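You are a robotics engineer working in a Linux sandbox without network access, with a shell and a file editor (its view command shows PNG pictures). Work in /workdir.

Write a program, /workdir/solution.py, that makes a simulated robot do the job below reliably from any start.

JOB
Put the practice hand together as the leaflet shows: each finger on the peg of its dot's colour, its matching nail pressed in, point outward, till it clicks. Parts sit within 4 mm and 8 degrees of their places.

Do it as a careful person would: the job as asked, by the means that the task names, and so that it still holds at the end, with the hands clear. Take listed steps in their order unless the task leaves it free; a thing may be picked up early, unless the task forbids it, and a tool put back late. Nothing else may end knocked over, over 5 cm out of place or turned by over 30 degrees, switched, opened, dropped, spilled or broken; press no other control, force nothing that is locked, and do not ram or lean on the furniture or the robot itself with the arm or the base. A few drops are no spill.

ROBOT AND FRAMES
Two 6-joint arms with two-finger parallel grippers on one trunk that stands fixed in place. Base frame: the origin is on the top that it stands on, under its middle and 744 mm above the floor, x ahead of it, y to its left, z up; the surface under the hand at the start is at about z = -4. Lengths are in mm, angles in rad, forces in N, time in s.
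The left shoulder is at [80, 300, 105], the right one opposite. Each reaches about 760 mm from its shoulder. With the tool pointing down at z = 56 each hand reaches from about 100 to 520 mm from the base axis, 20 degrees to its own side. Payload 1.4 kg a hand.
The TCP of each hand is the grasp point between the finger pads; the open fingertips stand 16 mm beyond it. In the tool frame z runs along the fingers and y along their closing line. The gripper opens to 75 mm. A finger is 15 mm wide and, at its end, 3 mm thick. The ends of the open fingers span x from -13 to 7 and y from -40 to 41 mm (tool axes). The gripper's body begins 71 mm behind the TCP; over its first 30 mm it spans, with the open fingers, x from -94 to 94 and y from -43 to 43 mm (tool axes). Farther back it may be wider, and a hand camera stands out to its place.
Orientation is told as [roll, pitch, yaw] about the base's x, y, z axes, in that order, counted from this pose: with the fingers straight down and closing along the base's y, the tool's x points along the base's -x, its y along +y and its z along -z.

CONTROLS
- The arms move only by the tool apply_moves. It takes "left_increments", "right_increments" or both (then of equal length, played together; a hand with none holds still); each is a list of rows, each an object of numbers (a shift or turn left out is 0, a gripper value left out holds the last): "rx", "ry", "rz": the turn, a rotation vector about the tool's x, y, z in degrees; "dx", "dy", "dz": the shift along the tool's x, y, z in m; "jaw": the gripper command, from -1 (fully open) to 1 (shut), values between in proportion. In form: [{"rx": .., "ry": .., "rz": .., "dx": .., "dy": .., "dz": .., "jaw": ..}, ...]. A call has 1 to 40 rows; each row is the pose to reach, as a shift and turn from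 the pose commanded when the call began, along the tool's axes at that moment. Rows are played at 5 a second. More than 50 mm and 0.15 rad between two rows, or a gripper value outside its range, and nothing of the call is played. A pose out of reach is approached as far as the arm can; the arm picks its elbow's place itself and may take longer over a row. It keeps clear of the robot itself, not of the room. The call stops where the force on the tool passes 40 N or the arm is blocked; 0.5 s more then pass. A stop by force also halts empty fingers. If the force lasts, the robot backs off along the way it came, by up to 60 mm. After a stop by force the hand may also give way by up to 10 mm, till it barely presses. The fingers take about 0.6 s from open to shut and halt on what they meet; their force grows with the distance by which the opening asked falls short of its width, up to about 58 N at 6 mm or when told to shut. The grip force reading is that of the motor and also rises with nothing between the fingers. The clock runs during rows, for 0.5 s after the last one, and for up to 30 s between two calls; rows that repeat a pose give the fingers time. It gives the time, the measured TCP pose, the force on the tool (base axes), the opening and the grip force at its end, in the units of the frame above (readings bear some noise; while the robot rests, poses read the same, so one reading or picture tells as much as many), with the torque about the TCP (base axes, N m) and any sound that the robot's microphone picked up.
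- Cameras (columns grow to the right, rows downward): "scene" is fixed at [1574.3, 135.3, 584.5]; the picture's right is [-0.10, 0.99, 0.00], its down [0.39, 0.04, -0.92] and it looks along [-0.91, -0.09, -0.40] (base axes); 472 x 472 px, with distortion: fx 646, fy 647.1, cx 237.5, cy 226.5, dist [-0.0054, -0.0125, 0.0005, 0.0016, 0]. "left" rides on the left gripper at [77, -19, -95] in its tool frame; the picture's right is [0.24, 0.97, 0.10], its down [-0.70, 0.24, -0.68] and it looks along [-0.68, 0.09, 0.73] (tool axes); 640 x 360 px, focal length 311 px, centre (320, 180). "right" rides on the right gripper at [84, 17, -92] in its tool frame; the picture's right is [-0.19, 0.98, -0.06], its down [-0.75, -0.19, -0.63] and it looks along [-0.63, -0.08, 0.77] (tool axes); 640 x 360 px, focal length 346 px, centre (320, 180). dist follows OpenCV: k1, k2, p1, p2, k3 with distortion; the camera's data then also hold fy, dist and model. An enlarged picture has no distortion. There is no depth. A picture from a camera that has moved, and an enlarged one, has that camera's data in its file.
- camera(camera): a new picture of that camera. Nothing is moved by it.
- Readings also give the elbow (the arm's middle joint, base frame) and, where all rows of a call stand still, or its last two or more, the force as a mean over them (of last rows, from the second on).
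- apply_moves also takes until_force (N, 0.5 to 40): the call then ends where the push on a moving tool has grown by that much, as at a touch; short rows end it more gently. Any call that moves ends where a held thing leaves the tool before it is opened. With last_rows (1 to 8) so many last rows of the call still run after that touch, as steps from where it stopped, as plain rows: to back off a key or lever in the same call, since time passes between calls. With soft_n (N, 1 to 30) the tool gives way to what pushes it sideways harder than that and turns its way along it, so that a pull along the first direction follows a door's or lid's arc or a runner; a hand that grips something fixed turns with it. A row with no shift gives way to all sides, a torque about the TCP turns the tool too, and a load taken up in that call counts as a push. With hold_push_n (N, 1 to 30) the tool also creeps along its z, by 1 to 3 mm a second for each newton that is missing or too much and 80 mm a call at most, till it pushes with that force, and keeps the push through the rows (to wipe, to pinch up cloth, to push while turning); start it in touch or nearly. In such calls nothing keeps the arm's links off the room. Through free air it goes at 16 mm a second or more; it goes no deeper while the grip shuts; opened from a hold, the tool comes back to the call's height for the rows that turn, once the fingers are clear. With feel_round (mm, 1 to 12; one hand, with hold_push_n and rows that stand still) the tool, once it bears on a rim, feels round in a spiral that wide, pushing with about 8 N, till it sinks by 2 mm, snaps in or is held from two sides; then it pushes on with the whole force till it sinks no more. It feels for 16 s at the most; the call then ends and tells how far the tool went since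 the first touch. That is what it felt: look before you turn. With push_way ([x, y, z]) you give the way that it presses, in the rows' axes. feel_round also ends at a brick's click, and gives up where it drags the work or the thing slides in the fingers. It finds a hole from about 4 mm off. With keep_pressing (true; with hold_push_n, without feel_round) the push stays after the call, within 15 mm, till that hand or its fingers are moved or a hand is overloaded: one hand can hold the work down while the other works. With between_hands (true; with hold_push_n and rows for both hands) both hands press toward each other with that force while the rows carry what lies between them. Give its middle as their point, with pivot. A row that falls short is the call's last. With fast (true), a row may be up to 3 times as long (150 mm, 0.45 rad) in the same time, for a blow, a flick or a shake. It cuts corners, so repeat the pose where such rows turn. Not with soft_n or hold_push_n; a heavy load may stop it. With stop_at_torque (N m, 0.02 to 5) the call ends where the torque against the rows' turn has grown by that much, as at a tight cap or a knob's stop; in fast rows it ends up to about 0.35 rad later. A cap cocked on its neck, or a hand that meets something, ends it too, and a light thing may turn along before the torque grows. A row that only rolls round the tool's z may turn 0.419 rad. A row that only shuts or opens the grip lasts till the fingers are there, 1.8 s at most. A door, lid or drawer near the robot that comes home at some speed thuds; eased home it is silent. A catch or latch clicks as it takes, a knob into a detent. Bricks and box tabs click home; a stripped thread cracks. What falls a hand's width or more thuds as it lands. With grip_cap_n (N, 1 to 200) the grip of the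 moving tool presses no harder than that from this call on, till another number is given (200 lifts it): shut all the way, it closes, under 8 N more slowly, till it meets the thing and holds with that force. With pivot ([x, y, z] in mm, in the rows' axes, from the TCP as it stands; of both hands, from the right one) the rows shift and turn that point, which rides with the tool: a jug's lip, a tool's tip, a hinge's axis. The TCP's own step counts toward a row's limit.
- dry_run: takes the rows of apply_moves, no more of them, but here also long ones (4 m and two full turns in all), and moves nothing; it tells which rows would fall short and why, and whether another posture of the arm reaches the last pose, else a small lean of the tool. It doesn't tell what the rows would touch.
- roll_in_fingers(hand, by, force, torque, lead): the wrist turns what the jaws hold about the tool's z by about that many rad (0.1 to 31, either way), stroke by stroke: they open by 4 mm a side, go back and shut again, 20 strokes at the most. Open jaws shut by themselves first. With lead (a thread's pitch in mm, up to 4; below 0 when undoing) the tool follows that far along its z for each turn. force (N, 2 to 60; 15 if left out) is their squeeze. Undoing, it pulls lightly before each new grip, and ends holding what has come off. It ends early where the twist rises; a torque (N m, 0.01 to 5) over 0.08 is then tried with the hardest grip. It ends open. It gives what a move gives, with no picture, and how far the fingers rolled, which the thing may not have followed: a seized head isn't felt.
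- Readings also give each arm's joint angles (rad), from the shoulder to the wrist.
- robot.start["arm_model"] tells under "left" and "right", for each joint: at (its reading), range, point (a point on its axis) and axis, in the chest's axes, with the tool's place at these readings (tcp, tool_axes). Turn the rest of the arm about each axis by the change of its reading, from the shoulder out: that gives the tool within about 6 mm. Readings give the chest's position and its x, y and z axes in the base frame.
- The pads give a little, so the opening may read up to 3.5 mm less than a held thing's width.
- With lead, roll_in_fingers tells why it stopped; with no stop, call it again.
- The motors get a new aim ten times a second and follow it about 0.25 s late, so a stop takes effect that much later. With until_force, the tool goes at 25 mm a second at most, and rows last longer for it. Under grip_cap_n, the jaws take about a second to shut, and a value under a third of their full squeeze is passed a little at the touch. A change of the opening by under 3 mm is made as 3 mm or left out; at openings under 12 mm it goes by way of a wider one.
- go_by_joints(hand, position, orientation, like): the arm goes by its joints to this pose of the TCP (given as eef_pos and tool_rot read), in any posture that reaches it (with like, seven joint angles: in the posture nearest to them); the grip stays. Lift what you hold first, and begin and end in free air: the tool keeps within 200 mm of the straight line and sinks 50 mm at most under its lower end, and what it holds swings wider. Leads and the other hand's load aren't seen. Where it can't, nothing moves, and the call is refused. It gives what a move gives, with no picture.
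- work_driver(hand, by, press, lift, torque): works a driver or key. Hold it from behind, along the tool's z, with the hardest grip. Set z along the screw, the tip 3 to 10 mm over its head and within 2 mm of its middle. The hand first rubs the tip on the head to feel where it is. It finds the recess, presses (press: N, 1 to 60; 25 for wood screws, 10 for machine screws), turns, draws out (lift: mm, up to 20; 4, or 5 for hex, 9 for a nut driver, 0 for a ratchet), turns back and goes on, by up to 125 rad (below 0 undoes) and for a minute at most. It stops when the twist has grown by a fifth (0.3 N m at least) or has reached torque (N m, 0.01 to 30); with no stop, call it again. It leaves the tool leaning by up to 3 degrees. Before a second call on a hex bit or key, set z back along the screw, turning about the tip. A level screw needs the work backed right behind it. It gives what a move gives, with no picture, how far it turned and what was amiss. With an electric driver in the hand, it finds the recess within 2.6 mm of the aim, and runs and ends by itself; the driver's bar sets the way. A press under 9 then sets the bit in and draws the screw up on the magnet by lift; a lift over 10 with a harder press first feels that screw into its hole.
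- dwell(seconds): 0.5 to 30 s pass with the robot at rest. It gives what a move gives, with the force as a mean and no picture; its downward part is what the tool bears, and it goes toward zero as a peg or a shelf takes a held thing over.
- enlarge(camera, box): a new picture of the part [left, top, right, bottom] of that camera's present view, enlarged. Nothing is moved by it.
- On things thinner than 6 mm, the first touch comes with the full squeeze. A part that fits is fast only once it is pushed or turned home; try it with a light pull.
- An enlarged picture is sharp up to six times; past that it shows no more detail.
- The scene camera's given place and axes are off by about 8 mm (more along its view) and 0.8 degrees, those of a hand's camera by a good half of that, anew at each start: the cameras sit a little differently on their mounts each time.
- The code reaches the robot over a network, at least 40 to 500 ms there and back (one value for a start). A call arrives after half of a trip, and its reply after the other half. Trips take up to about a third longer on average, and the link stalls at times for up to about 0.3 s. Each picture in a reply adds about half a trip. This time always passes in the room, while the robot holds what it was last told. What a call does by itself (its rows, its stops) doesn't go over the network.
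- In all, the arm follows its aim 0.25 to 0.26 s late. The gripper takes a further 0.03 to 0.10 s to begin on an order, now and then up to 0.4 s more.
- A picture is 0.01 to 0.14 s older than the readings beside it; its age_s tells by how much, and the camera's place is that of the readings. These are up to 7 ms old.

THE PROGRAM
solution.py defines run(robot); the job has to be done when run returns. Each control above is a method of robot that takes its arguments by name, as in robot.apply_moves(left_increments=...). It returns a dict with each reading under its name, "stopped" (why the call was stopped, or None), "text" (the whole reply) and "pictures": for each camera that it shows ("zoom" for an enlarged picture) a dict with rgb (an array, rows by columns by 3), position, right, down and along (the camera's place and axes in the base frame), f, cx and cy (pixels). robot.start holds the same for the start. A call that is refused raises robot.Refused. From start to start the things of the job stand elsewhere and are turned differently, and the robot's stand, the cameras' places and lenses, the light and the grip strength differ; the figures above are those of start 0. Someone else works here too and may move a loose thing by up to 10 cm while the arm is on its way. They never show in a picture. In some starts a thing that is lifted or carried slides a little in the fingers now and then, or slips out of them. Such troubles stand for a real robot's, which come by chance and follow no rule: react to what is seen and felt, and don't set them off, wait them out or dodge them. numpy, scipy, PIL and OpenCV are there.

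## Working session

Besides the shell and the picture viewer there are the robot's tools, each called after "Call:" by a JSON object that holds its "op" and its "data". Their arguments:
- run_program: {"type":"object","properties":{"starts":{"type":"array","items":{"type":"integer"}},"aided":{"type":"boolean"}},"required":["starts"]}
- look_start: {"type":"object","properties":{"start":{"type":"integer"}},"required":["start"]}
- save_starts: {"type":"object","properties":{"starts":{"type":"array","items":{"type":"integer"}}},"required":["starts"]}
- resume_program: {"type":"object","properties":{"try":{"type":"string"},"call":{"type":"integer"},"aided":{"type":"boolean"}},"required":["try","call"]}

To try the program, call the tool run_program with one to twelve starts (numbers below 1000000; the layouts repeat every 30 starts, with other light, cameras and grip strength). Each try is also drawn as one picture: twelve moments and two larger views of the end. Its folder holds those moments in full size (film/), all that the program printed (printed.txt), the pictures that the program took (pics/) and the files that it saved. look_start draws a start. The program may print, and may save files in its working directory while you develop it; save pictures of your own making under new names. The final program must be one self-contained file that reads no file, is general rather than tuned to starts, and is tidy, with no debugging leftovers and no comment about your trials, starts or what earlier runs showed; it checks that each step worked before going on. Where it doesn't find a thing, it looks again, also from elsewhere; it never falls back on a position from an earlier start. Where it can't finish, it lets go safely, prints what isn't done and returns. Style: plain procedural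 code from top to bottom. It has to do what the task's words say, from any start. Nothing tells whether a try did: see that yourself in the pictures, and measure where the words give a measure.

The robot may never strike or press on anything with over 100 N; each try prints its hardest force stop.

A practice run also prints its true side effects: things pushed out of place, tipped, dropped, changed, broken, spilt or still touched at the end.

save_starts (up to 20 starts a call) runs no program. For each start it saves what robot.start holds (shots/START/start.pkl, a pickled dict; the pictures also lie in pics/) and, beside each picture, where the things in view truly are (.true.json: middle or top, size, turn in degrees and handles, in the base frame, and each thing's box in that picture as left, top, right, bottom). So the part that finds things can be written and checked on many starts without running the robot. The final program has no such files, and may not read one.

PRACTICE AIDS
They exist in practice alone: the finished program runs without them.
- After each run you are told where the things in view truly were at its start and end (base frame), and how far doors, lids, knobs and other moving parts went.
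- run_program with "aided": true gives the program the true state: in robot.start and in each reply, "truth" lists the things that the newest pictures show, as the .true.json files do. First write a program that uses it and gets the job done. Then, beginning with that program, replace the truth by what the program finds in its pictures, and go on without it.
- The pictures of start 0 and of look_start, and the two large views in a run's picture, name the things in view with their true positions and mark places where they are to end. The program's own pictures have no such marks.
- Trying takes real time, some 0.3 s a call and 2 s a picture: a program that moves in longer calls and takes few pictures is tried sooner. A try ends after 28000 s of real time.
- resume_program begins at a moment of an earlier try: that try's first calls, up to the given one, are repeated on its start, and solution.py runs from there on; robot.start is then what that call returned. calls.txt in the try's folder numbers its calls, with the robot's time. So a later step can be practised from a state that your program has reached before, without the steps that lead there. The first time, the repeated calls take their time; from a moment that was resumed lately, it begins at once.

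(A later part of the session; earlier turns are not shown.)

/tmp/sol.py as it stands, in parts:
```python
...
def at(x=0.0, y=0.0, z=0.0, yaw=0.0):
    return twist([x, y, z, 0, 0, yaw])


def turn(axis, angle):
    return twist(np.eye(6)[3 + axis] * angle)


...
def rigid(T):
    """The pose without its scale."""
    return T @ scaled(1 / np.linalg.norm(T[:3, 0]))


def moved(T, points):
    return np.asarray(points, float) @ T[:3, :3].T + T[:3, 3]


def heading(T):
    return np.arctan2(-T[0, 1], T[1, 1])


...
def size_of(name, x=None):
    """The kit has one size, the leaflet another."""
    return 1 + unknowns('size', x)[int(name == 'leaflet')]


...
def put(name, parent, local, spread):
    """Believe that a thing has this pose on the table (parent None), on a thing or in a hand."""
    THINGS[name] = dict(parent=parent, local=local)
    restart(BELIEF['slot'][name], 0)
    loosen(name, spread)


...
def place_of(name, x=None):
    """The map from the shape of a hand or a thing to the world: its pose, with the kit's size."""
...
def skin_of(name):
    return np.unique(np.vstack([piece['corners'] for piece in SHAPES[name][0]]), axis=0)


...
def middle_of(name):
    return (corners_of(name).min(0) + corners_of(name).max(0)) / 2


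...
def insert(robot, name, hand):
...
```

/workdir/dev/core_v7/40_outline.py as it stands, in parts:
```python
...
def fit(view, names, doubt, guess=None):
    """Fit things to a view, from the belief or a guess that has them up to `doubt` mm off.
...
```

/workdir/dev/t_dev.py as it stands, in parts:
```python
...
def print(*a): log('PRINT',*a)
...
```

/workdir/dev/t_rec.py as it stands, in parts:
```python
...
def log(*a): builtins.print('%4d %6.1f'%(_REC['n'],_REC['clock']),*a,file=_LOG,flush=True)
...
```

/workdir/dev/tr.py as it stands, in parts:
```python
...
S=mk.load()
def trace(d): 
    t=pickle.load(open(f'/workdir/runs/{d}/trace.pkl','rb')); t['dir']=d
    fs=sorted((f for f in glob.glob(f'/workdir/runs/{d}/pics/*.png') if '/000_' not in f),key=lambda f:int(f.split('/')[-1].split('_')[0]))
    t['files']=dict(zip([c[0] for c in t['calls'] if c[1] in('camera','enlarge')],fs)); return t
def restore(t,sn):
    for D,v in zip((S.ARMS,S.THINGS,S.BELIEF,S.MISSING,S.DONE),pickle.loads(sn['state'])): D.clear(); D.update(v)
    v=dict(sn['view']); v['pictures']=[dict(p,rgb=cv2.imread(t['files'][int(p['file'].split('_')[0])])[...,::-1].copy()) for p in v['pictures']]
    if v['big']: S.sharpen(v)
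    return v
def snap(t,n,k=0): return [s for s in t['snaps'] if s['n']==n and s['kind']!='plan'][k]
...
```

```bash
cd /workdir; cat dev/core/80_work.py
```

```text
# ---------------------------------------------------------------- picking up and setting down

IN_JAWS = [.2, .1, .2, .005, .005, .005]  # how far a held part creeps between two looks
NUDGED = [1.5, 1.5, 0, 0, 0, .03]  # and how far one on the table may have shifted
ON_PEG = {4: 7, 11: 2.5, 18: 1.5}  # N -> mm: a finger that stays higher at this push stands on top of its peg


def aim(hand, tool):
    q = reach(hand, tool, 0.015)
    if q is None:
        raise RuntimeError("a place is out of the %s arm's reach" % hand)
    return q


def approach(robot, hand, goal):
    """Go to hover over a pose."""
    TRIED.append(goal)
    travel(robot, hand, aim(hand, at(z=HOVER) @ goal))
    ARMS[hand]['way_out'] = HOVER * UP


def close_in(robot, hand, goal, distances, within=np.inf):
    """Come straight toward a pose in steps, each making up for what the joints lagged in the last.

    The last step is repeated till the jaws' tips are within so many mm in x, y and z.
    """
    arm = ARMS[hand]
    for distance in distances + distances[-1:] * 4:
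        tool = at(*distance * unit(arm['way_out'])) @ goal
        play(robot, hand, between(hand, arm['command'], aim(hand, tool) + arm['lag'], 10))
        arm['lag'] = np.clip(0.4 * arm['lag'] + 0.6 * (arm['command'] - arm['q']), -0.025, 0.025)
        error = np.linalg.norm(moved(place_of(hand) - tool, (0, 0, JAW_TIP)) / within)
        if distance == distances[-1] and error < 1:
            return
    if error > 3:
        raise RuntimeError('something is in the way of the %s hand' % hand)


def press(robot, hand, goal, place, force):
    """Push straight down at a place, with the tool at a pose. Gives how far off that place it stays."""
    arm, q = ARMS[hand], aim(hand, goal)
    lean = force * weight_torque(*true_skeleton(hand, q)[1:], place) / STIFFNESS
    steps = between(hand, arm['command'], q + arm['lag'] + lean, 3 + force / 4)
    play(robot, hand, steps + steps[-1:])
    return moved(place_of(hand) @ np.linalg.inv(goal), place) - place


def withdraw(robot, hand):
    """Back straight out, the way that the hand has come in."""
    arm = ARMS[hand]
    way = HOVER * UP if arm['way_out'] is None else arm['way_out']
    steps = (reach(hand, at(*shift) @ place_of(hand), 0.01) for shift in np.linspace(8 * unit(way), way, 6))
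    steps = [q + LAG for q in itertools.takewhile(lambda q: q is not None, steps)]
    arm.update(way_out=None, lag=LAG)
    if steps:
        play(robot, hand, between(hand, arm['command'], steps[0], 12) + steps[1:])
    take_command(robot, hand)


def grip_on(name):
    return np.linalg.inv(local_pose(name))


def check_hold(robot, hand, name):
    """Measure how a part sits in the jaws, in which it may have slid or rolled."""
    view, before = close_view(robot, hand, outline_of(name)), outline_of(name)
    loosen(name, IN_JAWS)
    if not measure(view, [name], least=0.7) or abs(outline_of(name) - before).max() > 1.5:
        if not choose(sharpen(view), name, places_in_jaws(name)):
            miss(name, 'the %s does not show in the jaws')


def grasp(robot, hand, name, grip, doubt, within):
    """From close by: look at a part, close in on it, and shut the jaws."""
    seated = stands_in_seat(name)
    for distances, tolerance in (((HOVER - 10, 24, 18), np.inf), ((9, 4, 0), within)):
        loosen(name, doubt)
        if not measure(close_view(robot, hand, outline_of(name)), [name], least=min(enough(name), 0.6)):
            miss(name)
        if stands_in_seat(name) and not seated:
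            raise RuntimeError('the %s stands in its seat already' % name)
        goal = rigid(place_of(name)) @ grip
        MISSING.setdefault(name, 0)  # it may get pushed away till it is in the jaws
        close_in(robot, hand, goal, distances, tolerance)
    if THINGS[name]['parent'] is None and abs(goal[2, 1]) > 0.25:
        press(robot, hand, goal, moved(goal, (0, 0, JAW_TIP)), 2)  # the lower jaw has to slide along the table
    set_jaws(robot, hand, 0)
    if ARMS[hand]['opening'] < EMPTY:
        miss(name, 'the jaws have missed the %s')
    del MISSING[name]
    put(name, hand, np.linalg.solve(place_of(hand), rigid(place_of(name))), [1, 1, 1, .1, .05, .05])


def pick(robot, name, hand, grip):
    set_jaws(robot, hand, span(name, grip) + 8)
    approach(robot, hand, rigid(place_of(name)) @ grip)
    grasp(robot, hand, name, grip, NUDGED, (1.4, 1.4, 0.6) if name.endswith('nail') else 1.8)
    withdraw(robot, hand)
    check_hold(robot, hand, name)


def draw_near(robot, name):
    """Slide a finger that no hand can take toward the nearer arm."""
    hand = nearest_hand(place_of(name)[:3, 3])
    set_jaws(robot, hand, 40)
    approach(robot, hand, rake(name, hand)[0])
    loosen(name, NUDGED)
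    if not measure(close_view(robot, hand, outline_of(name)), [name], least=0.6):
        miss(name)
    goal, way = rake(name, hand)
    MISSING.setdefault(name, 0)
    set_jaws(robot, hand, 0)
    close_in(robot, hand, goal, (24, 12, 5, 1))
    for shift in np.linspace(0 * way, way, 7):
        press(robot, hand, at(*shift) @ goal, moved(goal, (0, 0, JAW_TIP)) + shift, 4)
    withdraw(robot, hand)


def set_down(robot, name, hand, spot):
    approach(robot, hand, spot @ grip_on(name))
    if name not in MISSING:
        check_hold(robot, hand, name)
    goal, opening = spot @ grip_on(name), ARMS[hand]['opening']
    close_in(robot, hand, goal, (16, 7, 2), 2.5)
    press(robot, hand, goal, goal[:3, 3], 1)
    set_jaws(robot, hand, opening + 9)
    put(name, None, spot, [2, 2, .3, .02, .02, .05])
    withdraw(robot, hand)
    if not measure(close_view(robot, hand, outline_of(name)), [name], least=0.75):
        miss(name)


def put_aside(robot, name, hand):
    """Lay a held part on the bare table, as nearly upright as the grip allows."""
    grip, upright = grip_on(name), lies(name, None)[0]
    x, y, z = (upright @ grip)[:3, 2]
    for share in np.linspace(0, 1, 9):
        lie = turn(0, -share * np.arcsin(y)) @ turn(1, share * np.arctan2(x, -z)) @ upright
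        balls = placed(lie @ grip, hand_balls(hand, span(name, grip) + 8))
        sole = moved(lie, skin_of(name) * size_of(name))[:, 2].min()
        fall = max(sole - (balls[:, 2] - balls[:, 3]).min() + 1, 0)
        spot = free_spot(name, at(z=fall - sole) @ lie, [(hand, grip)]) if fall < 6 or share == 1 else None
        if spot is not None:
            return set_down(robot, name, hand, spot)
    raise RuntimeError('there is no room to set the %s down' % name)


def hand_over(robot, name, giver, catch, spot):
    taker = other_hand(giver)
    set_jaws(robot, taker, span(name, catch) + 8)
    travel(robot, giver, aim(giver, spot @ grip_on(name)))
    check_hold(robot, giver, name)
    if not side_by_side(name, giver, grip_on(name), catch):
        raise RuntimeError('the %s has slid in the jaws' % name)
    goal = rigid(place_of(name)) @ catch
    go(robot, taker, aim(taker, goal @ at(z=-STAND_OFF)))
    ARMS[taker]['way_out'] = -STAND_OFF * goal[:3, 2]
    close_in(robot, taker, goal, (60, HOVER))
    grasp(robot, taker, name, catch, [1.5, 1.5, 1.5, .02, .02, .02], 0.9)
    set_jaws(robot, giver, ARMS[giver]['opening'] + 10)
    ARMS[taker]['way_out'], ARMS[giver]['way_out'] = None, -STAND_OFF * place_of(giver)[:3, 2]
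    withdraw(robot, giver)
    check_hold(robot, taker, name)


def change_grip(robot, name, hand, goals):
    """Get a held part nearer to one of some holds: set it down upright, or give it to the other hand."""
    grip, taker = grip_on(name), other_hand(hand)
    for holds in [[(hand, grip), goal] for goal in goals] + [[(hand, grip)]] if grip[2, 2] < -0.5 else []:
        spot = free_spot(name, lies(name, None)[0], holds)
        if spot is not None:
            return set_down(robot, name, hand, spot)
    room = surroundings(taker)
    offers = sorted(catches(name), key=lambda catch: min(seating(name, taker, catch, room), grip_cost(name, catch) + 2))
    for catch in itertools.islice((catch for catch in offers if side_by_side(name, hand, grip, catch)), 6):
        spot = meeting(hand, grip, catch)
        if spot is not None:
            return hand_over(robot, name, hand, catch, spot)
    return put_aside(robot, name, hand)


# ---------------------------------------------------------------- fitting

def seat_error(name):
    """How far a part is shifted and turned from its seat."""
    if THINGS[name]['parent'] in HANDS:
        return np.full(6, np.inf)
    return abs(untwist(np.linalg.solve(seat_pose(name), rigid(place_of(name)))))


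def stands_in_seat(name):
    return (seat_error(name) < [3, 3.5, 9, .35, .3, .15]).all()


def sits_home(name):
    return (seat_error(name) < [2.5, 2.5, 2.2, .1, .1, .1]).all()


def clicks():
    return SOUNDS.count('snap') - SOUNDS.count('pop')


def look_at_board(robot, hand, name):
    """Measure a part together with the board and all on it, which may have been nudged."""
    for other in {name, *riders('board')}:
        play_in_seat = [.2, .2, .1, .002, .02, .01] if 'finger' in other else [.1, .1, .1, .005, .005, .005]
        loosen(other, {None: [1, 1, 0, 0, 0, .01], hand: IN_JAWS}.get(THINGS[other]['parent'], play_in_seat))
    view = close_view(robot, hand, np.vstack([outline_of(name), seat_pose(name)[:3, 3]]))
    seen = measure(view, dict.fromkeys([name] + riders('board')))
    if seat_of(name)[0] not in seen:
        MISSING.setdefault('board', 0)
        miss(seat_of(name)[0])
    if name not in seen and name != held_by(hand):
        miss(name)


def press_in(robot, hand, name, goal):
    """Press a held part harder and harder till it is down or, if it is a nail, till it clicks. Then ease off.

    A nail that has been pressed may be wedged in its slot, so it is left there even if it stays high.
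    """
    nail, before, seat = name.endswith('nail'), clicks(), seat_pose(name)[:3, 3]
    for force in (0, 4, 11, 18, 24, 29, 34):
        x, y, height = press(robot, hand, goal, seat, force)
        beside = force == 0 and height > 3 and np.hypot(x, y) > 1.8 if nail else height > ON_PEG.get(force, np.inf)
        if beside:
            raise RuntimeError('the %s has not gone into its seat' % name)
        home = clicks() > before if nail else force > 4 and height < 0.5
        if home or force >= 18 and height > 3:
            break
    if press(robot, hand, goal, seat, 2)[2] > max(height, 0) + 3 and clicks() == before:
        raise RuntimeError('the %s has come out of its seat' % name)


def leave_in_seat(robot, hand, name):
    """Let go of a part and see that it is home. A nail must have clicked."""
    nail = name.endswith('nail')
    set_jaws(robot, hand, ARMS[hand]['opening'] + (8 if nail else 4.5))
    put(name, *seat_of(name), [.7, .7, 1, .02, .03, .03])
    withdraw(robot, hand)
    set_jaws(robot, hand, 50)
    look_at_board(robot, hand, name)
    if not (clicks() > sum(part.endswith('nail') for part in DONE) if nail else sits_home(name)):
        raise RuntimeError('the %s is not home yet' % name)
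    DONE.add(name)
    TRIED.clear()


def insert(robot, name, hand):
    goal = seat_pose(name) @ grip_on(name)
    rim = size_of(name) * (TAB_LENGTH if name.endswith('nail') else PEG_HEIGHT)
    stray = at(*CHANCE.normal(0, min(0.25 * tries(goal), 1), 2))
    approach(robot, hand, goal)
    check_hold(robot, hand, name)
    for heights, within in (((rim + 16, rim + 10), np.inf), ((rim + 6, rim + 3, rim + 1), (0.6, 0.6, 3))):
        look_at_board(robot, hand, name)
        goal = stray @ seat_pose(name) @ grip_on(name)
        close_in(robot, hand, goal, heights, within)
    press_in(robot, hand, name, goal)
    leave_in_seat(robot, hand, name)


def push_home(robot, name, hand, grip):
    """Take a fresh hold of a part that stands in its seat but is not home, and press it in."""
    set_jaws(robot, hand, 50)
    approach(robot, hand, seat_pose(name) @ grip)
    look_at_board(robot, hand, name)
    set_jaws(robot, hand, span(name, grip) + (8 if name.endswith('nail') else 4))
    grasp(robot, hand, name, grip, IN_JAWS, (0.8, 0.8, 0.6))
    press_in(robot, hand, name, seat_pose(name) @ grip_on(name))
    leave_in_seat(robot, hand, name)
```

```bash
cd /workdir; grep -E "find . red nail|STEP pick red nail|NOT red nail" runs/029_start172/log.txt | sed -E 's/ +/ /g; s/ cam.*//' | cut -c1-120 | tail -48; cd dev; cat tv.py tf.py; python3 tv.py 029_start172:643 029_start172:662 029_start172:692 029_start172:766 029_start172:796 029_start172:853
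```

```text
 393 428.0 find r red nail True ren:34 ('holder', array([ 377., -205., 13., -0., -0., -90.]))
 571 630.0 STEP pick red nail right [ 0. -2.4 5.8] p0 r0 k0 t holder
 615 683.4 measure r ren:20 bob:95 tef:86 yef:100 puf:84 ref:100 blf:85 bln:92 yen:100 pun:61 ten:100 NOT red nail
 627 690.3 find r red nail False ren:29 
 639 707.0 find r red nail True ren:6 (None, array([ 382., -142., 1., 12., 10., 78.]))
 639 707.0 STEP pick red nail right [ 0. -14.9 6.3] p-16 r10 k0 r None
 643 721.1 measure r ren:56 NOT red nail
 657 732.3 find r red nail True ren:14 (None, array([ 384., -140., 1., 17., -21., 78.]))
 657 732.3 STEP pick red nail right [ 0. -2.4 6.9] p0 r0 k0 r None
 662 749.4 measure r ren:21 NOT red nail
 676 760.3 find r red nail False ren:23 
 688 777.6 find r red nail True ren:31 (None, array([ 382., -142., 1., 12., 10., 78.]))
 688 777.6 STEP pick red nail right [ 0. -14.9 6.3] p-16 r10 k0 r None
 692 791.1 measure r ren:51 NOT red nail
 705 797.8 find r red nail False ren:36 
 717 812.8 find r red nail False ren:42 
 728 823.2 find r red nail False ren:26 
 740 840.2 find r red nail True ren:56 (None, array([ 384., -136., 1., 29., -37., 72.]))
 751 851.9 find r red nail False ren:26 
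 762 862.0 find r red nail True ren:28 (None, array([ 382., -142., 1., 13., 10., 77.]))
 762 862.0 STEP pick red nail right [ 0. -14.9 6.3] p-16 r10 k0 r None
 766 874.3 measure r ren:49 NOT red nail
 779 881.3 find r red nail False ren:24 
 791 896.9 find r red nail True ren:39 (None, array([ 385., -138., 1., 25., -32., 73.]))
 791 896.9 STEP pick red nail right [ -0.2 -14.8 6.1] p8 r-20 k0 r None
 796 914.1 measure r ren:59 NOT red nail
 809 922.4 find r red nail True ren:29 (None, array([ 383., -142., 1., 13., 9., 72.]))
 809 922.4 STEP pick red nail right [ 0. -14.9 5.3] p0 r0 k0 r None
 838 955.5 find r red nail False ren:33 
 849 965.4 find r red nail True ren:29 (None, array([ 382., -142., 1., 13., 10., 77.]))
 849 965.4 STEP pick red nail right [ -0.1 -14.6 7. ] p-24 r10 k0 r None
 853 979.3 measure r ren:49 NOT red nail
 866 988.7 find r red nail False ren:28 
 878 1004.5 find r red nail True ren:30 (None, array([ 383., -143., 1., 13., 10., 75.]))
 878 1004.5 STEP pick red nail right [ 0. -14.9 6.3] p-16 r10 k0 r None
 887 1021.2 measure r ren:58 NOT red nail
 901 1032.4 find r red nail False ren:29 
# overlays after the fit: tv.py RUN:n ...
import sys,os
from tr import *
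if os.path.exists('/workdir/pics/m.png'): os.remove('/workdir/pics/m.png')
ims=[]
for a in sys.argv[1:]:
    d,n=a.split(':'); t=trace(d); sn=snap(t,int(n)); v=restore(t,sn); names=sn['args'][0]
    x,cov,sh=S.fit(v,names,min(max(S.doubt_of(v,k) for k in names),25)); S.BELIEF['x']=x; print(a,{k:round(float(s),2) for k,s in sh.items()})
    ims.append(viz.overlay(S,v,names,1))
mont(ims,'/workdir/pics/m.png',2 if len(ims)<5 else 3,1 if len(ims)<5 else .8)
# debug one find: tf.py RUN:n:name ...
import sys,numpy as np
from tr import *
np.set_printoptions(precision=2,suppress=True,linewidth=200)
bs,ft,bl,mf=S.best_spot,S.fit,S.blobs,S.misfit
for a in sys.argv[1:]:
    d,n,name=a.split(':'); t=trace(d); n=int(n)
    sn=[s for s in t['snaps'] if s['n']==n and s['kind']=='find' and s['args']==name][0]; v=restore(t,sn); B=[];F=[]
    def best_spot(*a): r=bs(*a); B.append(r); return r
    def fit(*a): r=ft(*a); T=S.place_of(name,r[0]); F.append('%d@%d,%d,%d'%(100*r[2].get(name,0),*T[:2,3],np.degrees(S.heading(T)))); return r
    def misfit(*a): r=mf(*a); F[-1]+=' m%.2f'%r; return r
    S.best_spot,S.fit,S.misfit=best_spot,fit,misfit; sz=S.unknowns('size'); r=S.find(v,name)
    print(a,r,'size',sz,'cam',S.camera_pose(v)[:3,3].round(),len(B),['%.2f@%d,%d,%d'%(s,p[0],p[1],np.degrees(p[3])) for p,s in sorted(B,key=lambda b:-b[1])[:4]],F[:6])
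029_start172:643 {'red nail': 0.57}
029_start172:662 {'red nail': 0.21}
029_start172:692 {'red nail': 0.51}
029_start172:766 {'red nail': 0.49}
029_start172:796 {'red nail': 0.6}
029_start172:853 {'red nail': 0.49}
```

View /workdir/pics/m.png

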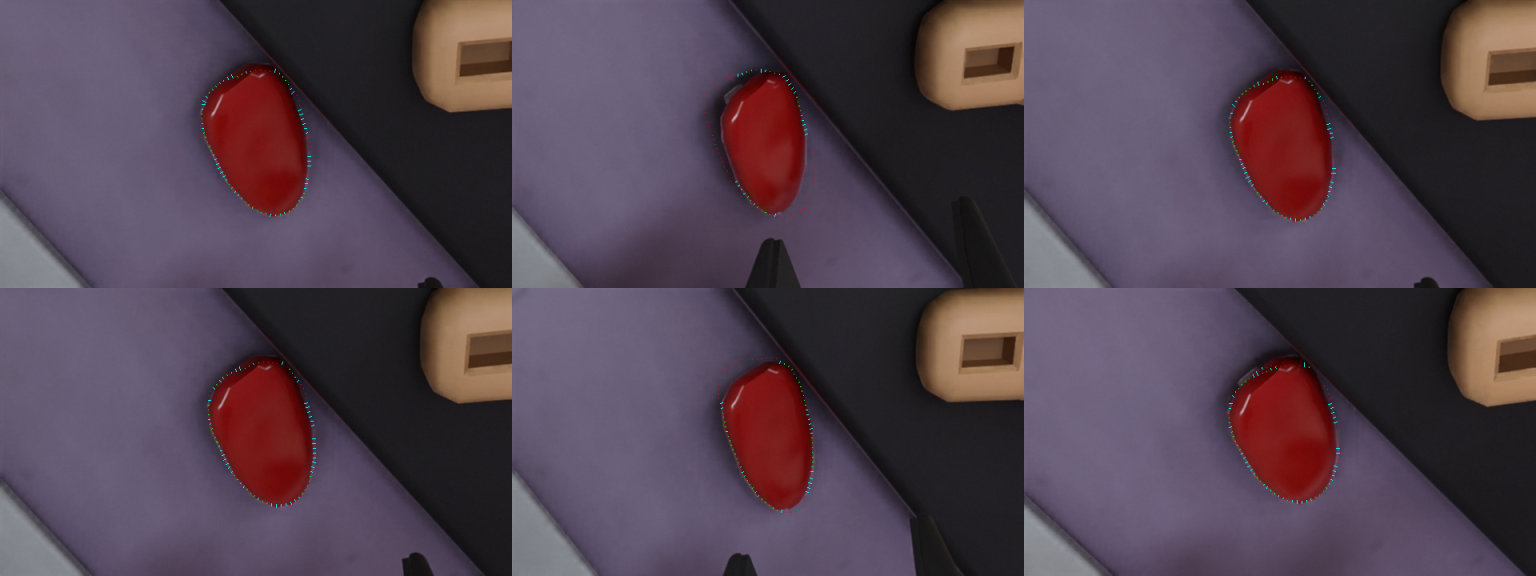

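```bash
cd /workdir/dev; cat core/40_outline.py; cat > /tmp/tx.py <<'E'
import sys; sys.path.insert(0,'.')
from tr import *
np.set_printoptions(precision=2,suppress=True,linewidth=200)
d='029_start172'; t=trace(d); name='red nail'
for n in (643,662,692,766,796,853):
    out=[]
    for roll in (0,-.4,.4,-.8,.8):
        sn=snap(t,n); v=restore(t,sn); T=S.rigid(S.place_of(name)); m=S.middle_of(name)*S.size_of(name); m[2]+=3
        T=T@S.at(*m)@S.turn(1,roll)@S.at(*-m)
        S.put(name,None,T,[3,3,3,.2,.3,.1]); x,cov,sh=S.fit(v,[name],5); P=S.rigid(S.place_of(name,x))
        out.append('%d r%d p%d y%d sole%.1f'%(100*sh.get(name,0),np.degrees(np.arctan2(-P[2,0],P[2,2])),np.degrees(np.arcsin(P[2,1])),np.degrees(S.heading(P)),S.moved(S.place_of(name,x),S.skin_of(name))[:,2].min()))
    print(n,out)
E
python3 /tmp/tx.py
```

```text
# ---------------------------------------------------------------- measuring by outlines

def tones(rgb):
    """Two hues and a brightness, whose differences do not depend on the light."""
    r, g, b = np.moveaxis(np.log(np.asarray(rgb, np.float32) + 14), -1, 0)
    return np.stack([(r - b) * .707, (r + b - 2 * g) * .408, (r + g + b) * .2], -1)


TONE = tones(list(PAINT.values()))


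def pixels(picture, points):
    """Where points of the camera's frame show in a picture."""
    return points[..., :2] / np.maximum(points[..., 2:], 1) * picture['f'] + picture['middle']


def rays(picture, uv):
    return np.c_[(uv - picture['middle']) / picture['f'], np.ones(len(uv))]


def camera_pose(view, x=None):
    hand = view['hand']
    return place_of(hand, x) @ ARMS[hand]['mount'] @ twist(unknowns(hand, x)[LENS])


def in_camera(view, name, x=None):
    return np.linalg.solve(camera_pose(view, x), place_of(name, x))


def lens_of(picture):
    return dict(f=picture['f'], middle=np.array([picture['cx'], picture['cy']]) - 0.5,
                size=np.array(picture['rgb'].shape[1::-1]))


def develop(picture):
    return dict(lens_of(picture), rgb=picture['rgb'])


def take_view(robot, hand):
    restart(BELIEF['slot'][hand][WOBBLE], WOBBLE_SPREAD)
    picture = develop(listen(robot.camera(camera=hand))['pictures'][hand])
    return dict(hand=hand, pictures=[picture])


def enlarge(robot, view, middle, half_height):
    """Add to a view the enlarged picture around a pixel."""
    size = view['pictures'][0]['size']
    half = size / size[1] * np.clip(half_height, size[1] / 12, size[1] / 2)
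    middle = np.clip(middle, half, size - half)
    box = [int(round(v)) for v in np.r_[middle - half, middle + half]]
    view['pictures'].append(develop(listen(robot.enlarge(camera=view['hand'], box=box))['pictures']['zoom']))


def enlarge_on(robot, view, points, border):
    """Add to a view the enlarged picture that holds some places, with a border in mm."""
    picture, seen = view['pictures'][0], moved(np.linalg.inv(camera_pose(view)), points)
    uv = pixels(picture, seen)
    half = np.ptp(uv, axis=0) / 2 + border * picture['f'] / max(seen[:, 2].mean(), 50)
    enlarge(robot, view, (uv.min(0) + uv.max(0)) / 2, max(half[0] * 9 / 16, half[1]))


def pieces_shown(picture, bodies):
    """The pieces of bodies, each (pieces, pose in the camera), that lie in a picture's field."""
    shown = []
    for index, (pieces, T) in enumerate(bodies):
        back = np.linalg.inv(T)
        for piece in pieces:
            seen = moved(T, piece['corners'])
            uv = pixels(picture, seen)
            if seen[:, 2].max() > 15 and (uv.max(0) > 0).all() and (uv.min(0) < picture['size']).all():
                shown.append((index, piece, back, uv, seen[:, 2]))
    return shown


def first_hits(picture, uv, shown):
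    """The paint, the owner and the depth of what each of these pixels shows."""
    way, depth = rays(picture, uv), np.full(len(uv), np.inf)
    paint, owner = np.zeros(len(uv), int), np.full(len(uv), -1)
    for index, piece, back, corners, _ in shown:
        near = np.flatnonzero(((uv >= corners.min(0)) & (uv <= corners.max(0))).all(1))
        if len(near):
            slope = way[near] @ (piece['faces'][:, :3] @ back[:3, :3]).T + 1e-12
            cut = -(piece['faces'] @ back[:, 3]) / slope
            enter, leave = np.where(slope < 0, cut, 0).max(1), np.where(slope > 0, cut, np.inf).min(1)
            hit = (enter < leave) & (enter - piece['lead'] < depth[near])
            near = near[hit]
            depth[near], paint[near], owner[near] = enter[hit] - piece['lead'], piece['paint'], index
    return paint, owner, depth


def outline(picture, bodies, wanted):
    """Points along the visible outlines of the first `wanted` bodies, each (pieces, pose in the camera).

    A row holds: the point on its body, its pixel, the outward normal, the body, the trust, and
    the paints inside and outside.
    """
    shown, rows = pieces_shown(picture, bodies), [np.zeros((0, 10))]
    for index, piece, _, uv, depth in shown:
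        if index >= wanted or piece['trust'] == 0:
            continue
        i = cv2.convexHull(uv.astype(np.float32), returnPoints=False)[:, 0]
        j = np.roll(i, -1)
        length = np.linalg.norm(uv[j] - uv[i], axis=1) * (np.minimum(depth[i], depth[j]) > 10)
        begin = np.r_[0, np.cumsum(length)]
        step = np.clip(begin[-1] / 20, 2, 6)
        along = np.arange(step / 2, begin[-1], step)
        side = np.searchsorted(begin, along, side='right') - 1
        i, j, share = i[side], j[side], (along - begin[side]) / length[side]
        run = uv[j] - uv[i]
        deep = (share * depth[i] / (share * depth[i] + (1 - share) * depth[j]))[:, None]
        rows.append(np.c_[piece['corners'][i] * (1 - deep) + piece['corners'][j] * deep,
                          uv[i] + share[:, None] * run, run[:, ::-1] * [1, -1] / length[side, None],
                          np.tile([index, piece['trust'], piece['paint']], (len(i), 1))])
    rows = np.vstack(rows)
    rows = rows[((rows[:, 3:5] > 4) & (rows[:, 3:5] < picture['size'] - 5)).all(1)]
    probes = np.vstack([rows[:, 3:5] + k * rows[:, 5:7] for k in (-1.0, 0.3, 2.5)])
    paint, owner, _ = (a.reshape(3, -1) for a in first_hits(picture, probes, shown))
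    keep = (owner[0] == rows[:, 7]) & (paint[0] == rows[:, 9]) & (paint[1] == paint[2])
    keep &= np.linalg.norm(TONE[paint[0]] - TONE[paint[2]], axis=1) > 0.12
    return np.c_[rows, paint[2]][keep]


def edges(soft, rows, span):
    """How far along its normal each outline point's edge shows, in pixels, and how clearly."""
    steps, each = np.arange(-span - 4, span + 5), np.arange(len(rows))
    grid = (rows[:, None, 3:5] + steps[:, None] * rows[:, None, 5:7]).astype(np.float32)
    rgb = cv2.remap(soft, grid, None, cv2.INTER_LINEAR, borderMode=cv2.BORDER_REPLICATE)
    contrast = TONE[rows[:, 9].astype(int)] - TONE[rows[:, 10].astype(int)]
    full = np.linalg.norm(contrast, axis=1)
    level = np.einsum('nsk,nk->ns', tones(rgb), contrast / full[:, None] ** 2)
    level = (level[:, :-2] + level[:, 1:-1] + level[:, 2:]) / 3
    fall = level[:, 1:-5] - level[:, 5:-1]
    best = np.argmax(fall * (1 - 0.4 * (steps[4:-4] / span) ** 2), axis=1)
    near = rgb[each[:, None], best[:, None] + np.arange(9)]
    level = np.einsum('nsk,nk->ns', near, near[:, 1:3].mean(1) - near[:, 6:8].mean(1))
    slope = level[:, :-2] - level[:, 2:]
    peak = np.argmax(slope[:, 1:-1], axis=1) + 1
    a, b, c = slope[each, peak - 1], slope[each, peak], slope[each, peak + 1]
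    offset = best - span + peak - 3 + np.clip(0.5 * (a - c) / np.minimum(a - 2 * b + c, -1e-6), -1, 1)
    strength = fall[each, best] * (best > 0) * (best < 2 * span)
    return offset, np.where(strength > np.minimum(0.2, 0.11 / full), np.minimum(2 * strength, 1), 0)


def sensitivity(view, name):
    """The unknowns that move a thing in a camera's frame, and how each changes its pose there."""
    slot = np.sort(np.concatenate([BELIEF['slot'][key] for key in {view['hand'], 'size', *carriers(name)}]))
    nudged = BELIEF['x'] + 1e-5 * np.eye(len(BELIEF['x']))[slot]
    change = np.array([in_camera(view, name, x) for x in nudged]) - in_camera(view, name)
    return slot, change[:, :3].reshape(-1, 12).T / 1e-5


def scene_of(view, names, x=None):
    return [(jaw_shape(ARMS[name]['opening']) if name in HANDS else SHAPES[name][0], in_camera(view, name, x))
            for name in names]


def doubt_of(view, name):
    """How far, in mm, a thing may show from where it is expected in a view."""
    slot, link = sensitivity(view, name)
    corners = corners_of(name) if name in NAMES else np.zeros((1, 3))
    J = np.einsum('ijs,nj->nis', link.reshape(3, 4, -1)[:2], np.c_[corners, np.ones(len(corners))])
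    return 1 + 2.5 * np.sqrt(((J @ BELIEF['cov'][np.ix_(slot, slot)]) * J).sum((1, 2)).mean())


def fit(view, names, doubt, guess=None):
    """Fit things to a view, from the belief or a guess that has them up to `doubt` mm off.

    Gives the new mean and covariance, and the share of each thing's outline that was found.
    """
    start, cov = BELIEF['x'], BELIEF['cov']
    x, links = start if guess is None else guess, [sensitivity(view, name) for name in names]
    bodies = names + [other for other in [*HANDS, *THINGS] if other not in names]
    softs = [cv2.GaussianBlur(p['rgb'].astype(np.float32), (0, 0), 0.8) for p in view['pictures']]
    for width in [doubt] + [w for w in doubt * 0.62 ** np.arange(12) if w > 0.5] + [0.4, 0.4]:
        scene = scene_of(view, bodies, x)
        H, g, tally = np.zeros_like(cov), np.zeros_like(x), np.zeros((len(names), 2))
        for picture, soft in zip(view['pictures'], softs):
            found = outline(picture, scene, len(names))
            for index, (slot, link) in enumerate(links):
                rows = found[found[:, 7] == index]
                if not len(rows):
                    continue
                seen = moved(scene[index][1], rows[:, :3])
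                zoom = picture['f'] / seen[:, 2]
                trust = rows[:, 8] * np.where((rows[:, 2] < 4.5) & (names[index] in NAMES), 0.5, 1)
                noise = np.hypot(0.5, 0.1 * zoom / trust)
                span = int(np.clip(np.median(np.maximum(width * zoom, 2.5 * noise)), 3, 90))
                offset, clear = edges(soft, rows, span)
                weight = 0.1 * clear * trust / noise ** 2
                weight /= (1 + (offset / np.maximum(1.5 * noise, 0.5 * span * (width > 0.5))) ** 2) ** 2
                normal = rows[:, 5:7]
                slope = zoom[:, None] * np.c_[normal, -(normal * seen[:, :2]).sum(1) / seen[:, 2]]
                J = (slope[:, :, None] * np.c_[rows[:, :3], np.ones(len(rows))][:, None]).reshape(-1, 12) @ link
                H[np.ix_(slot, slot)] += J.T @ (J * weight[:, None])
                g[slot] += J.T @ (weight * offset)
                tally[index] += trust @ ((clear > 0) & (abs(offset) < 2.2 * noise)), trust.sum()
        gain = np.linalg.solve(np.eye(len(x)) + cov @ H, cov)
        x = start + gain @ (g + H @ (x - start))
    shares = {name: good / count for name, (good, count) in zip(names, tally) if count > 8}
    return x, (gain + gain.T) / 2, shares


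def enough(name):
    """The share of its outline that has to show for a thing to count as seen."""
    return 0.45 if carriers(name)[-1] in HANDS else 0.7 if name in PARTS else 0.5


def measure(view, names, least=None):
    """Update the belief by those of the things that a view confirms, and give their names."""
    names = list(names)
    while names:
        x, cov, shares = fit(view, names, min(max(doubt_of(view, name) for name in names), 25))
        unseen = [name for name in shares if shares[name] < (least or enough(name))]
        if not unseen:
            BELIEF.update(x=x, cov=cov)
            return list(shares)
        names.remove(min(unseen, key=shares.get))
    return []


643 ['99 r17 p12 y79 sole-1.6', '60 r-13 p12 y72 sole-0.3', '99 r20 p13 y80 sole-0.1', '72 r-22 p17 y69 sole0.6', '98 r22 p14 y80 sole0.8']
662 ['32 r-29 p5 y74 sole-1.2', '73 r-52 p8 y68 sole-2.1', '98 r17 p11 y78 sole-3.5', '45 r-60 p13 y65 sole-1.0', '99 r19 p12 y78 sole-1.3']
692 ['97 r17 p12 y79 sole-1.2', '60 r-16 p11 y72 sole-0.5', '98 r20 p13 y79 sole0.3', '72 r-25 p17 y69 sole0.4', '97 r21 p14 y80 sole1.2']
766 ['95 r17 p12 y79 sole-0.5', '56 r-14 p11 y72 sole-0.1', '97 r20 p13 y80 sole0.4', '71 r-23 p16 y69 sole0.7', '96 r22 p13 y80 sole1.3']
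796 ['74 r-35 p9 y71 sole-1.1', '69 r-38 p10 y70 sole0.7', '64 r-29 p9 y72 sole-4.5', '42 r-48 p13 y67 sole0.9', '99 r18 p11 y78 sole-2.5']
853 ['98 r17 p12 y78 sole-1.4', '70 r-14 p15 y70 sole-1.2', '97 r20 p13 y79 sole-0.1', '71 r-24 p16 y66 sole0.2', '96 r22 p14 y80 sole0.8']
```

```bash
cd /workdir; cat dev/t_dev.py; cat > /tmp/ni.py <<'E'
import glob,re,sys,collections,numpy as np
rows=[]
for f in sorted(sum((glob.glob(f'/workdir/runs/{b}_*/log.txt') for b in sys.argv[1:]),[])):
    txt=open(f).read()
    for blk in re.split(r'\n(?= *\d+ +[\d.]+ STEP )',txt):
        m=re.match(r' *(\d+) +[\d.]+ STEP insert (\w+) nail',blk)
        if not m: continue
        lo=re.findall(r'lower [\d.]+ \+(\d) \[(.*?)\].*lag \[(.*?)\]',blk); pr=re.findall(r'press (\d+) (\S+) \[(.*?)\]',blk)
        if len(lo)<2 or not pr: continue
        P=re.findall(r'PRINT (.*)',blk); out='ok' if not P else P[0].split('nail ')[-1][:16]
        p0=np.array(pr[0][2].split(),float)
        rows.append((f.split('/')[3],int(m[1]),m[2],int(lo[-1][0]),out,p0,np.array(lo[-1][1].split(),float),np.array(lo[-1][2].split(),float),[(int(a),float(b)) for a,b,_ in pr]))
print(len(rows))
for k in range(5): print(k,dict(collections.Counter(r[4] for r in rows if r[3]==k)))
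for a,b in ((-9,1),(1,2),(2,3),(3,3.5),(3.5,4),(4,4.5),(4.5,5),(5,9)): print('h0',a,b,dict(collections.Counter(r[4] for r in rows if a<=r[5][2]<b)))
for a,b in ((-9,0),(0,1),(1,2),(2,2.5),(2.5,3),(3,3.5),(3.5,4),(4,9)): print('h4',a,b,dict(collections.Counter(r[4] for r in rows if len(r[8])>1 and a<=r[8][1][1]<b)))
for a,b in ((-9,0),(0,1),(1,1.5),(1.5,2),(2,2.5),(2.5,3),(3,9)): print('h11',a,b,dict(collections.Counter(r[4] for r in rows if len(r[8])>2 and r[8][2][0]==11 and a<=r[8][2][1]<b)))
np.set_printoptions(precision=1,suppress=True)
for r in rows:
    if r[4] not in('ok',) and len(r[8])>1: print(r[0][:3]+r[0][9:],r[1],r[2][:2],'+%d'%r[3],r[4][:10],r[6],r[5][:2],int(r[7][1]),' '.join('%.1f'%h for f,h in r[8]))
E
python3 /tmp/ni.py 025 026 027 028 029
```

```text
_close_in,_press,_run,_print,_choose=close_in,press,run,print,choose
def print(*a): log('PRINT',*a)
def err(hand,goal,h=0):
    T=place_of(hand); return (moved(T,(0,0,14))-moved(goal,(0,0,14))-h).round(1),d6(np.linalg.inv(goal)@T)[3:].round(1)
def close_in(robot,hand,goal,heights,*w):
    n=_REC['n']; a=ARMS[hand]; h=heights[-1]
    try: _close_in(robot,hand,goal,heights,*w)
    finally: log('  lower %.1f'%h,'+%d'%(_REC['n']-n-len(heights)),*err(hand,goal,h*unit(a['way_out'])),'lag',((a['command']-a['q'])*1000).round())
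def press(robot,hand,goal,place,force):
    z=_press(robot,hand,goal,place,force); r=_REC['calls'][-1][3]; n=held_by(hand)
    log('  press',force,'%.1f'%z[2],*err(hand,goal),'F',r.get(hand+'_wrist_force'),r[hand+'_grip_width'],r.get('heard') or '','rel',d6(np.linalg.inv(seat_pose(n))@rigid(place_of(n))).round(1) if n else ''); return z
def _g(g): return '%s p%d r%d k%d %s'%(moved(g,(0,0,JAW_TIP)).round(1),np.degrees(np.arcsin(np.clip(g[1,2],-1,1))),np.degrees(np.arctan2(g[0,2],-g[2,2])),np.degrees(g[1,1]),'rt'[int(g[1,0]<0)])
def choose(v,name,*a):
    if held_by(v['hand'])!=name: return _choose(v,name,*a)
    _snap('choose',v,name); r=_choose(v,name,*a); log('  choose',name,r,_g(grip_on(name))); return r
def _wrap(k,show):
    f=globals()[k]
    def g(robot,*a):
        _REC['snaps'].append(dict(n=_REC['n'],kind='plan',args=(k,)+a,state=pickle.dumps((ARMS,THINGS,BELIEF,MISSING,DONE))))
        log('STEP',k,*show(*a)); return f(robot,*a)
    globals()[k]=g
_wrap('pick',lambda n,h,g:(n,h,_g(g),THINGS[n]['parent']))
_wrap('insert',lambda n,h:(n,h,_g(grip_on(n))))
_wrap('push_home',lambda n,h,g:(n,h,seat_error(n)))
_wrap('set_down',lambda n,h,s:(n,h,_g(grip_on(n)),d6(s).round()))
_wrap('hand_over',lambda n,h,c,s:(n,h,_g(grip_on(n)),'->',_g(c),s[:3,3].round()))
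_wrap('look_for',lambda n:(n,MISSING[n]))
_wrap('draw_near',lambda n:(n,))
_wrap('inspect',lambda:())
_leave_in_seat=leave_in_seat
def leave_in_seat(robot,hand,name):
    _leave_in_seat(robot,hand,name); log('SEATED' if name in DONE else 'stands',name,d6(np.linalg.inv(seat_of(name)[1])@local_pose(name)).round(1),clicks())
def run(robot):
    t=time.time()
    try: _run(_Rec(robot))
    except Exception: log('CRASH',traceback.format_exc()); _print('CRASH')
    log('END %.0f s'%(time.time()-t)); _print(len(DONE),'done',_REC['n'],'calls %.0f s'%(time.time()-t)); _save()
155
0 {'ok': 70, 'is not home yet': 3}
1 {'ok': 26, 'has not gone int': 1, 'is not home yet': 1, 'is not where it ': 1}
2 {'ok': 16, 'has not gone int': 1, 'is not home yet': 1}
3 {'ok': 7, 'is not home yet': 2, 'is not where it ': 1}
4 {'ok': 19, 'is not home yet': 4, 'has not gone int': 2}
h0 -9 1 {'ok': 8}
h0 1 2 {'ok': 41, 'is not home yet': 2}
h0 2 3 {'ok': 15, 'is not where it ': 1, 'is not home yet': 1}
h0 3 3.5 {'ok': 5, 'is not home yet': 2}
h0 3.5 4 {'ok': 10, 'has not gone int': 1, 'is not home yet': 1}
h0 4 4.5 {'ok': 11, 'is not home yet': 4}
h0 4.5 5 {'ok': 24, 'has not gone int': 3, 'is not where it ': 1}
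h0 5 9 {'ok': 24, 'is not home yet': 1}
h4 -9 0 {'ok': 5}
h4 0 1 {'ok': 59, 'is not home yet': 4}
h4 1 2 {'ok': 27, 'is not home yet': 3}
h4 2 2.5 {'is not home yet': 2, 'ok': 1, 'is not where it ': 1}
h4 2.5 3 {'ok': 4, 'is not home yet': 1}
h4 3 3.5 {'ok': 9, 'is not home yet': 1}
h4 3.5 4 {'ok': 13, 'is not where it ': 1}
h4 4 9 {'ok': 20}
h11 -9 0 {'ok': 64, 'is not home yet': 4}
h11 0 1 {'ok': 35, 'is not home yet': 5, 'is not where it ': 1}
h11 1 1.5 {'ok': 4, 'is not home yet': 1}
h11 1.5 2 {'ok': 13, 'is not home yet': 1}
h11 2 2.5 {'ok': 15}
h11 2.5 3 {'ok': 4, 'is not where it ': 1}
h11 3 9 {'ok': 3}
025173 628 pu +4 is not hom [-0.4  0.4 -0.6] [ 0.6 -0.8] -5 4.4 1.9 1.2 0.4 0.1 -0.9 -3.3 1.6
028156 535 pu +0 is not hom [-0.5 -0.1  1. ] [0.8 1. ] -8 4.0 2.4 0.9 -0.6 -3.1 -8.1 -9.0 2.8
028157 329 te +0 is not hom [-0.2 -0.2  0.4] [-0.4  0.8] -9 5.7 3.1 0.5 -2.1 -3.4 -6.0 -11.5 1.5
028161 636 pu +2 is not hom [-0.3 -0.3 -0.7] [1.3 0.7] -8 4.4 0.8 -0.9 -2.3 -5.3 -9.6 -12.0 1.1
028180 471 te +3 is not hom [ 0.4 -0.1 -1.3] [0.2 0.4] 7 1.3 0.4 -1.8 -4.5 -7.4 -12.8 -14.7 0.2
028180 631 ye +4 is not hom [-0.2 -1.3  0.2] [0.5 0.5] 4 1.1 0.7 -0.8 -2.3 -3.7 -9.1 -11.1 0.4
029168 539 pu +4 is not hom [ 1.  -0.7 -0.8] [0.1 1.1] 0 3.2 0.2 -1.5 -3.1 -5.9 -11.4 -12.9 0.8
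029171 625 re +4 is not hom [-0.5  0.4 -0.7] [-0.   0.9] -5 3.9 1.7 0.6 -0.5 -3.4 -7.7 -8.2 1.6
029172 587 re +3 is not whe [-0.2  0.5 -0.1] [1.6 0.5] -12 4.5 3.8 2.8 1.8 -0.0 -1.7 -6.8 0.3
029174 440 ye +3 is not hom [ 0.4  0.1 -0.6] [0.4 0.1] 1 4.2 2.5 1.8 0.9 -4.0 -6.0 -9.5 -1.6
029176 515 bl +1 is not hom [-0.3  0.2 -0.7] [-0.8 -0.1] -18 3.3 2.4 0.6 -1.1 -4.2 -7.2 -10.7 2.6
029178 697 re +1 is not whe [-0.4  0.2 -0.4] [-1.1  0.1] 15 2.5 2.0 0.9 -0.0 -2.0 -3.5 -8.0 1.1
029179 565 re +0 is not hom [-0.2 -0.3 -2.1] [ 0.1 -0.6] 0 2.2 1.3 0.1 -1.1 -4.0 -8.9 -9.8 1.6
```

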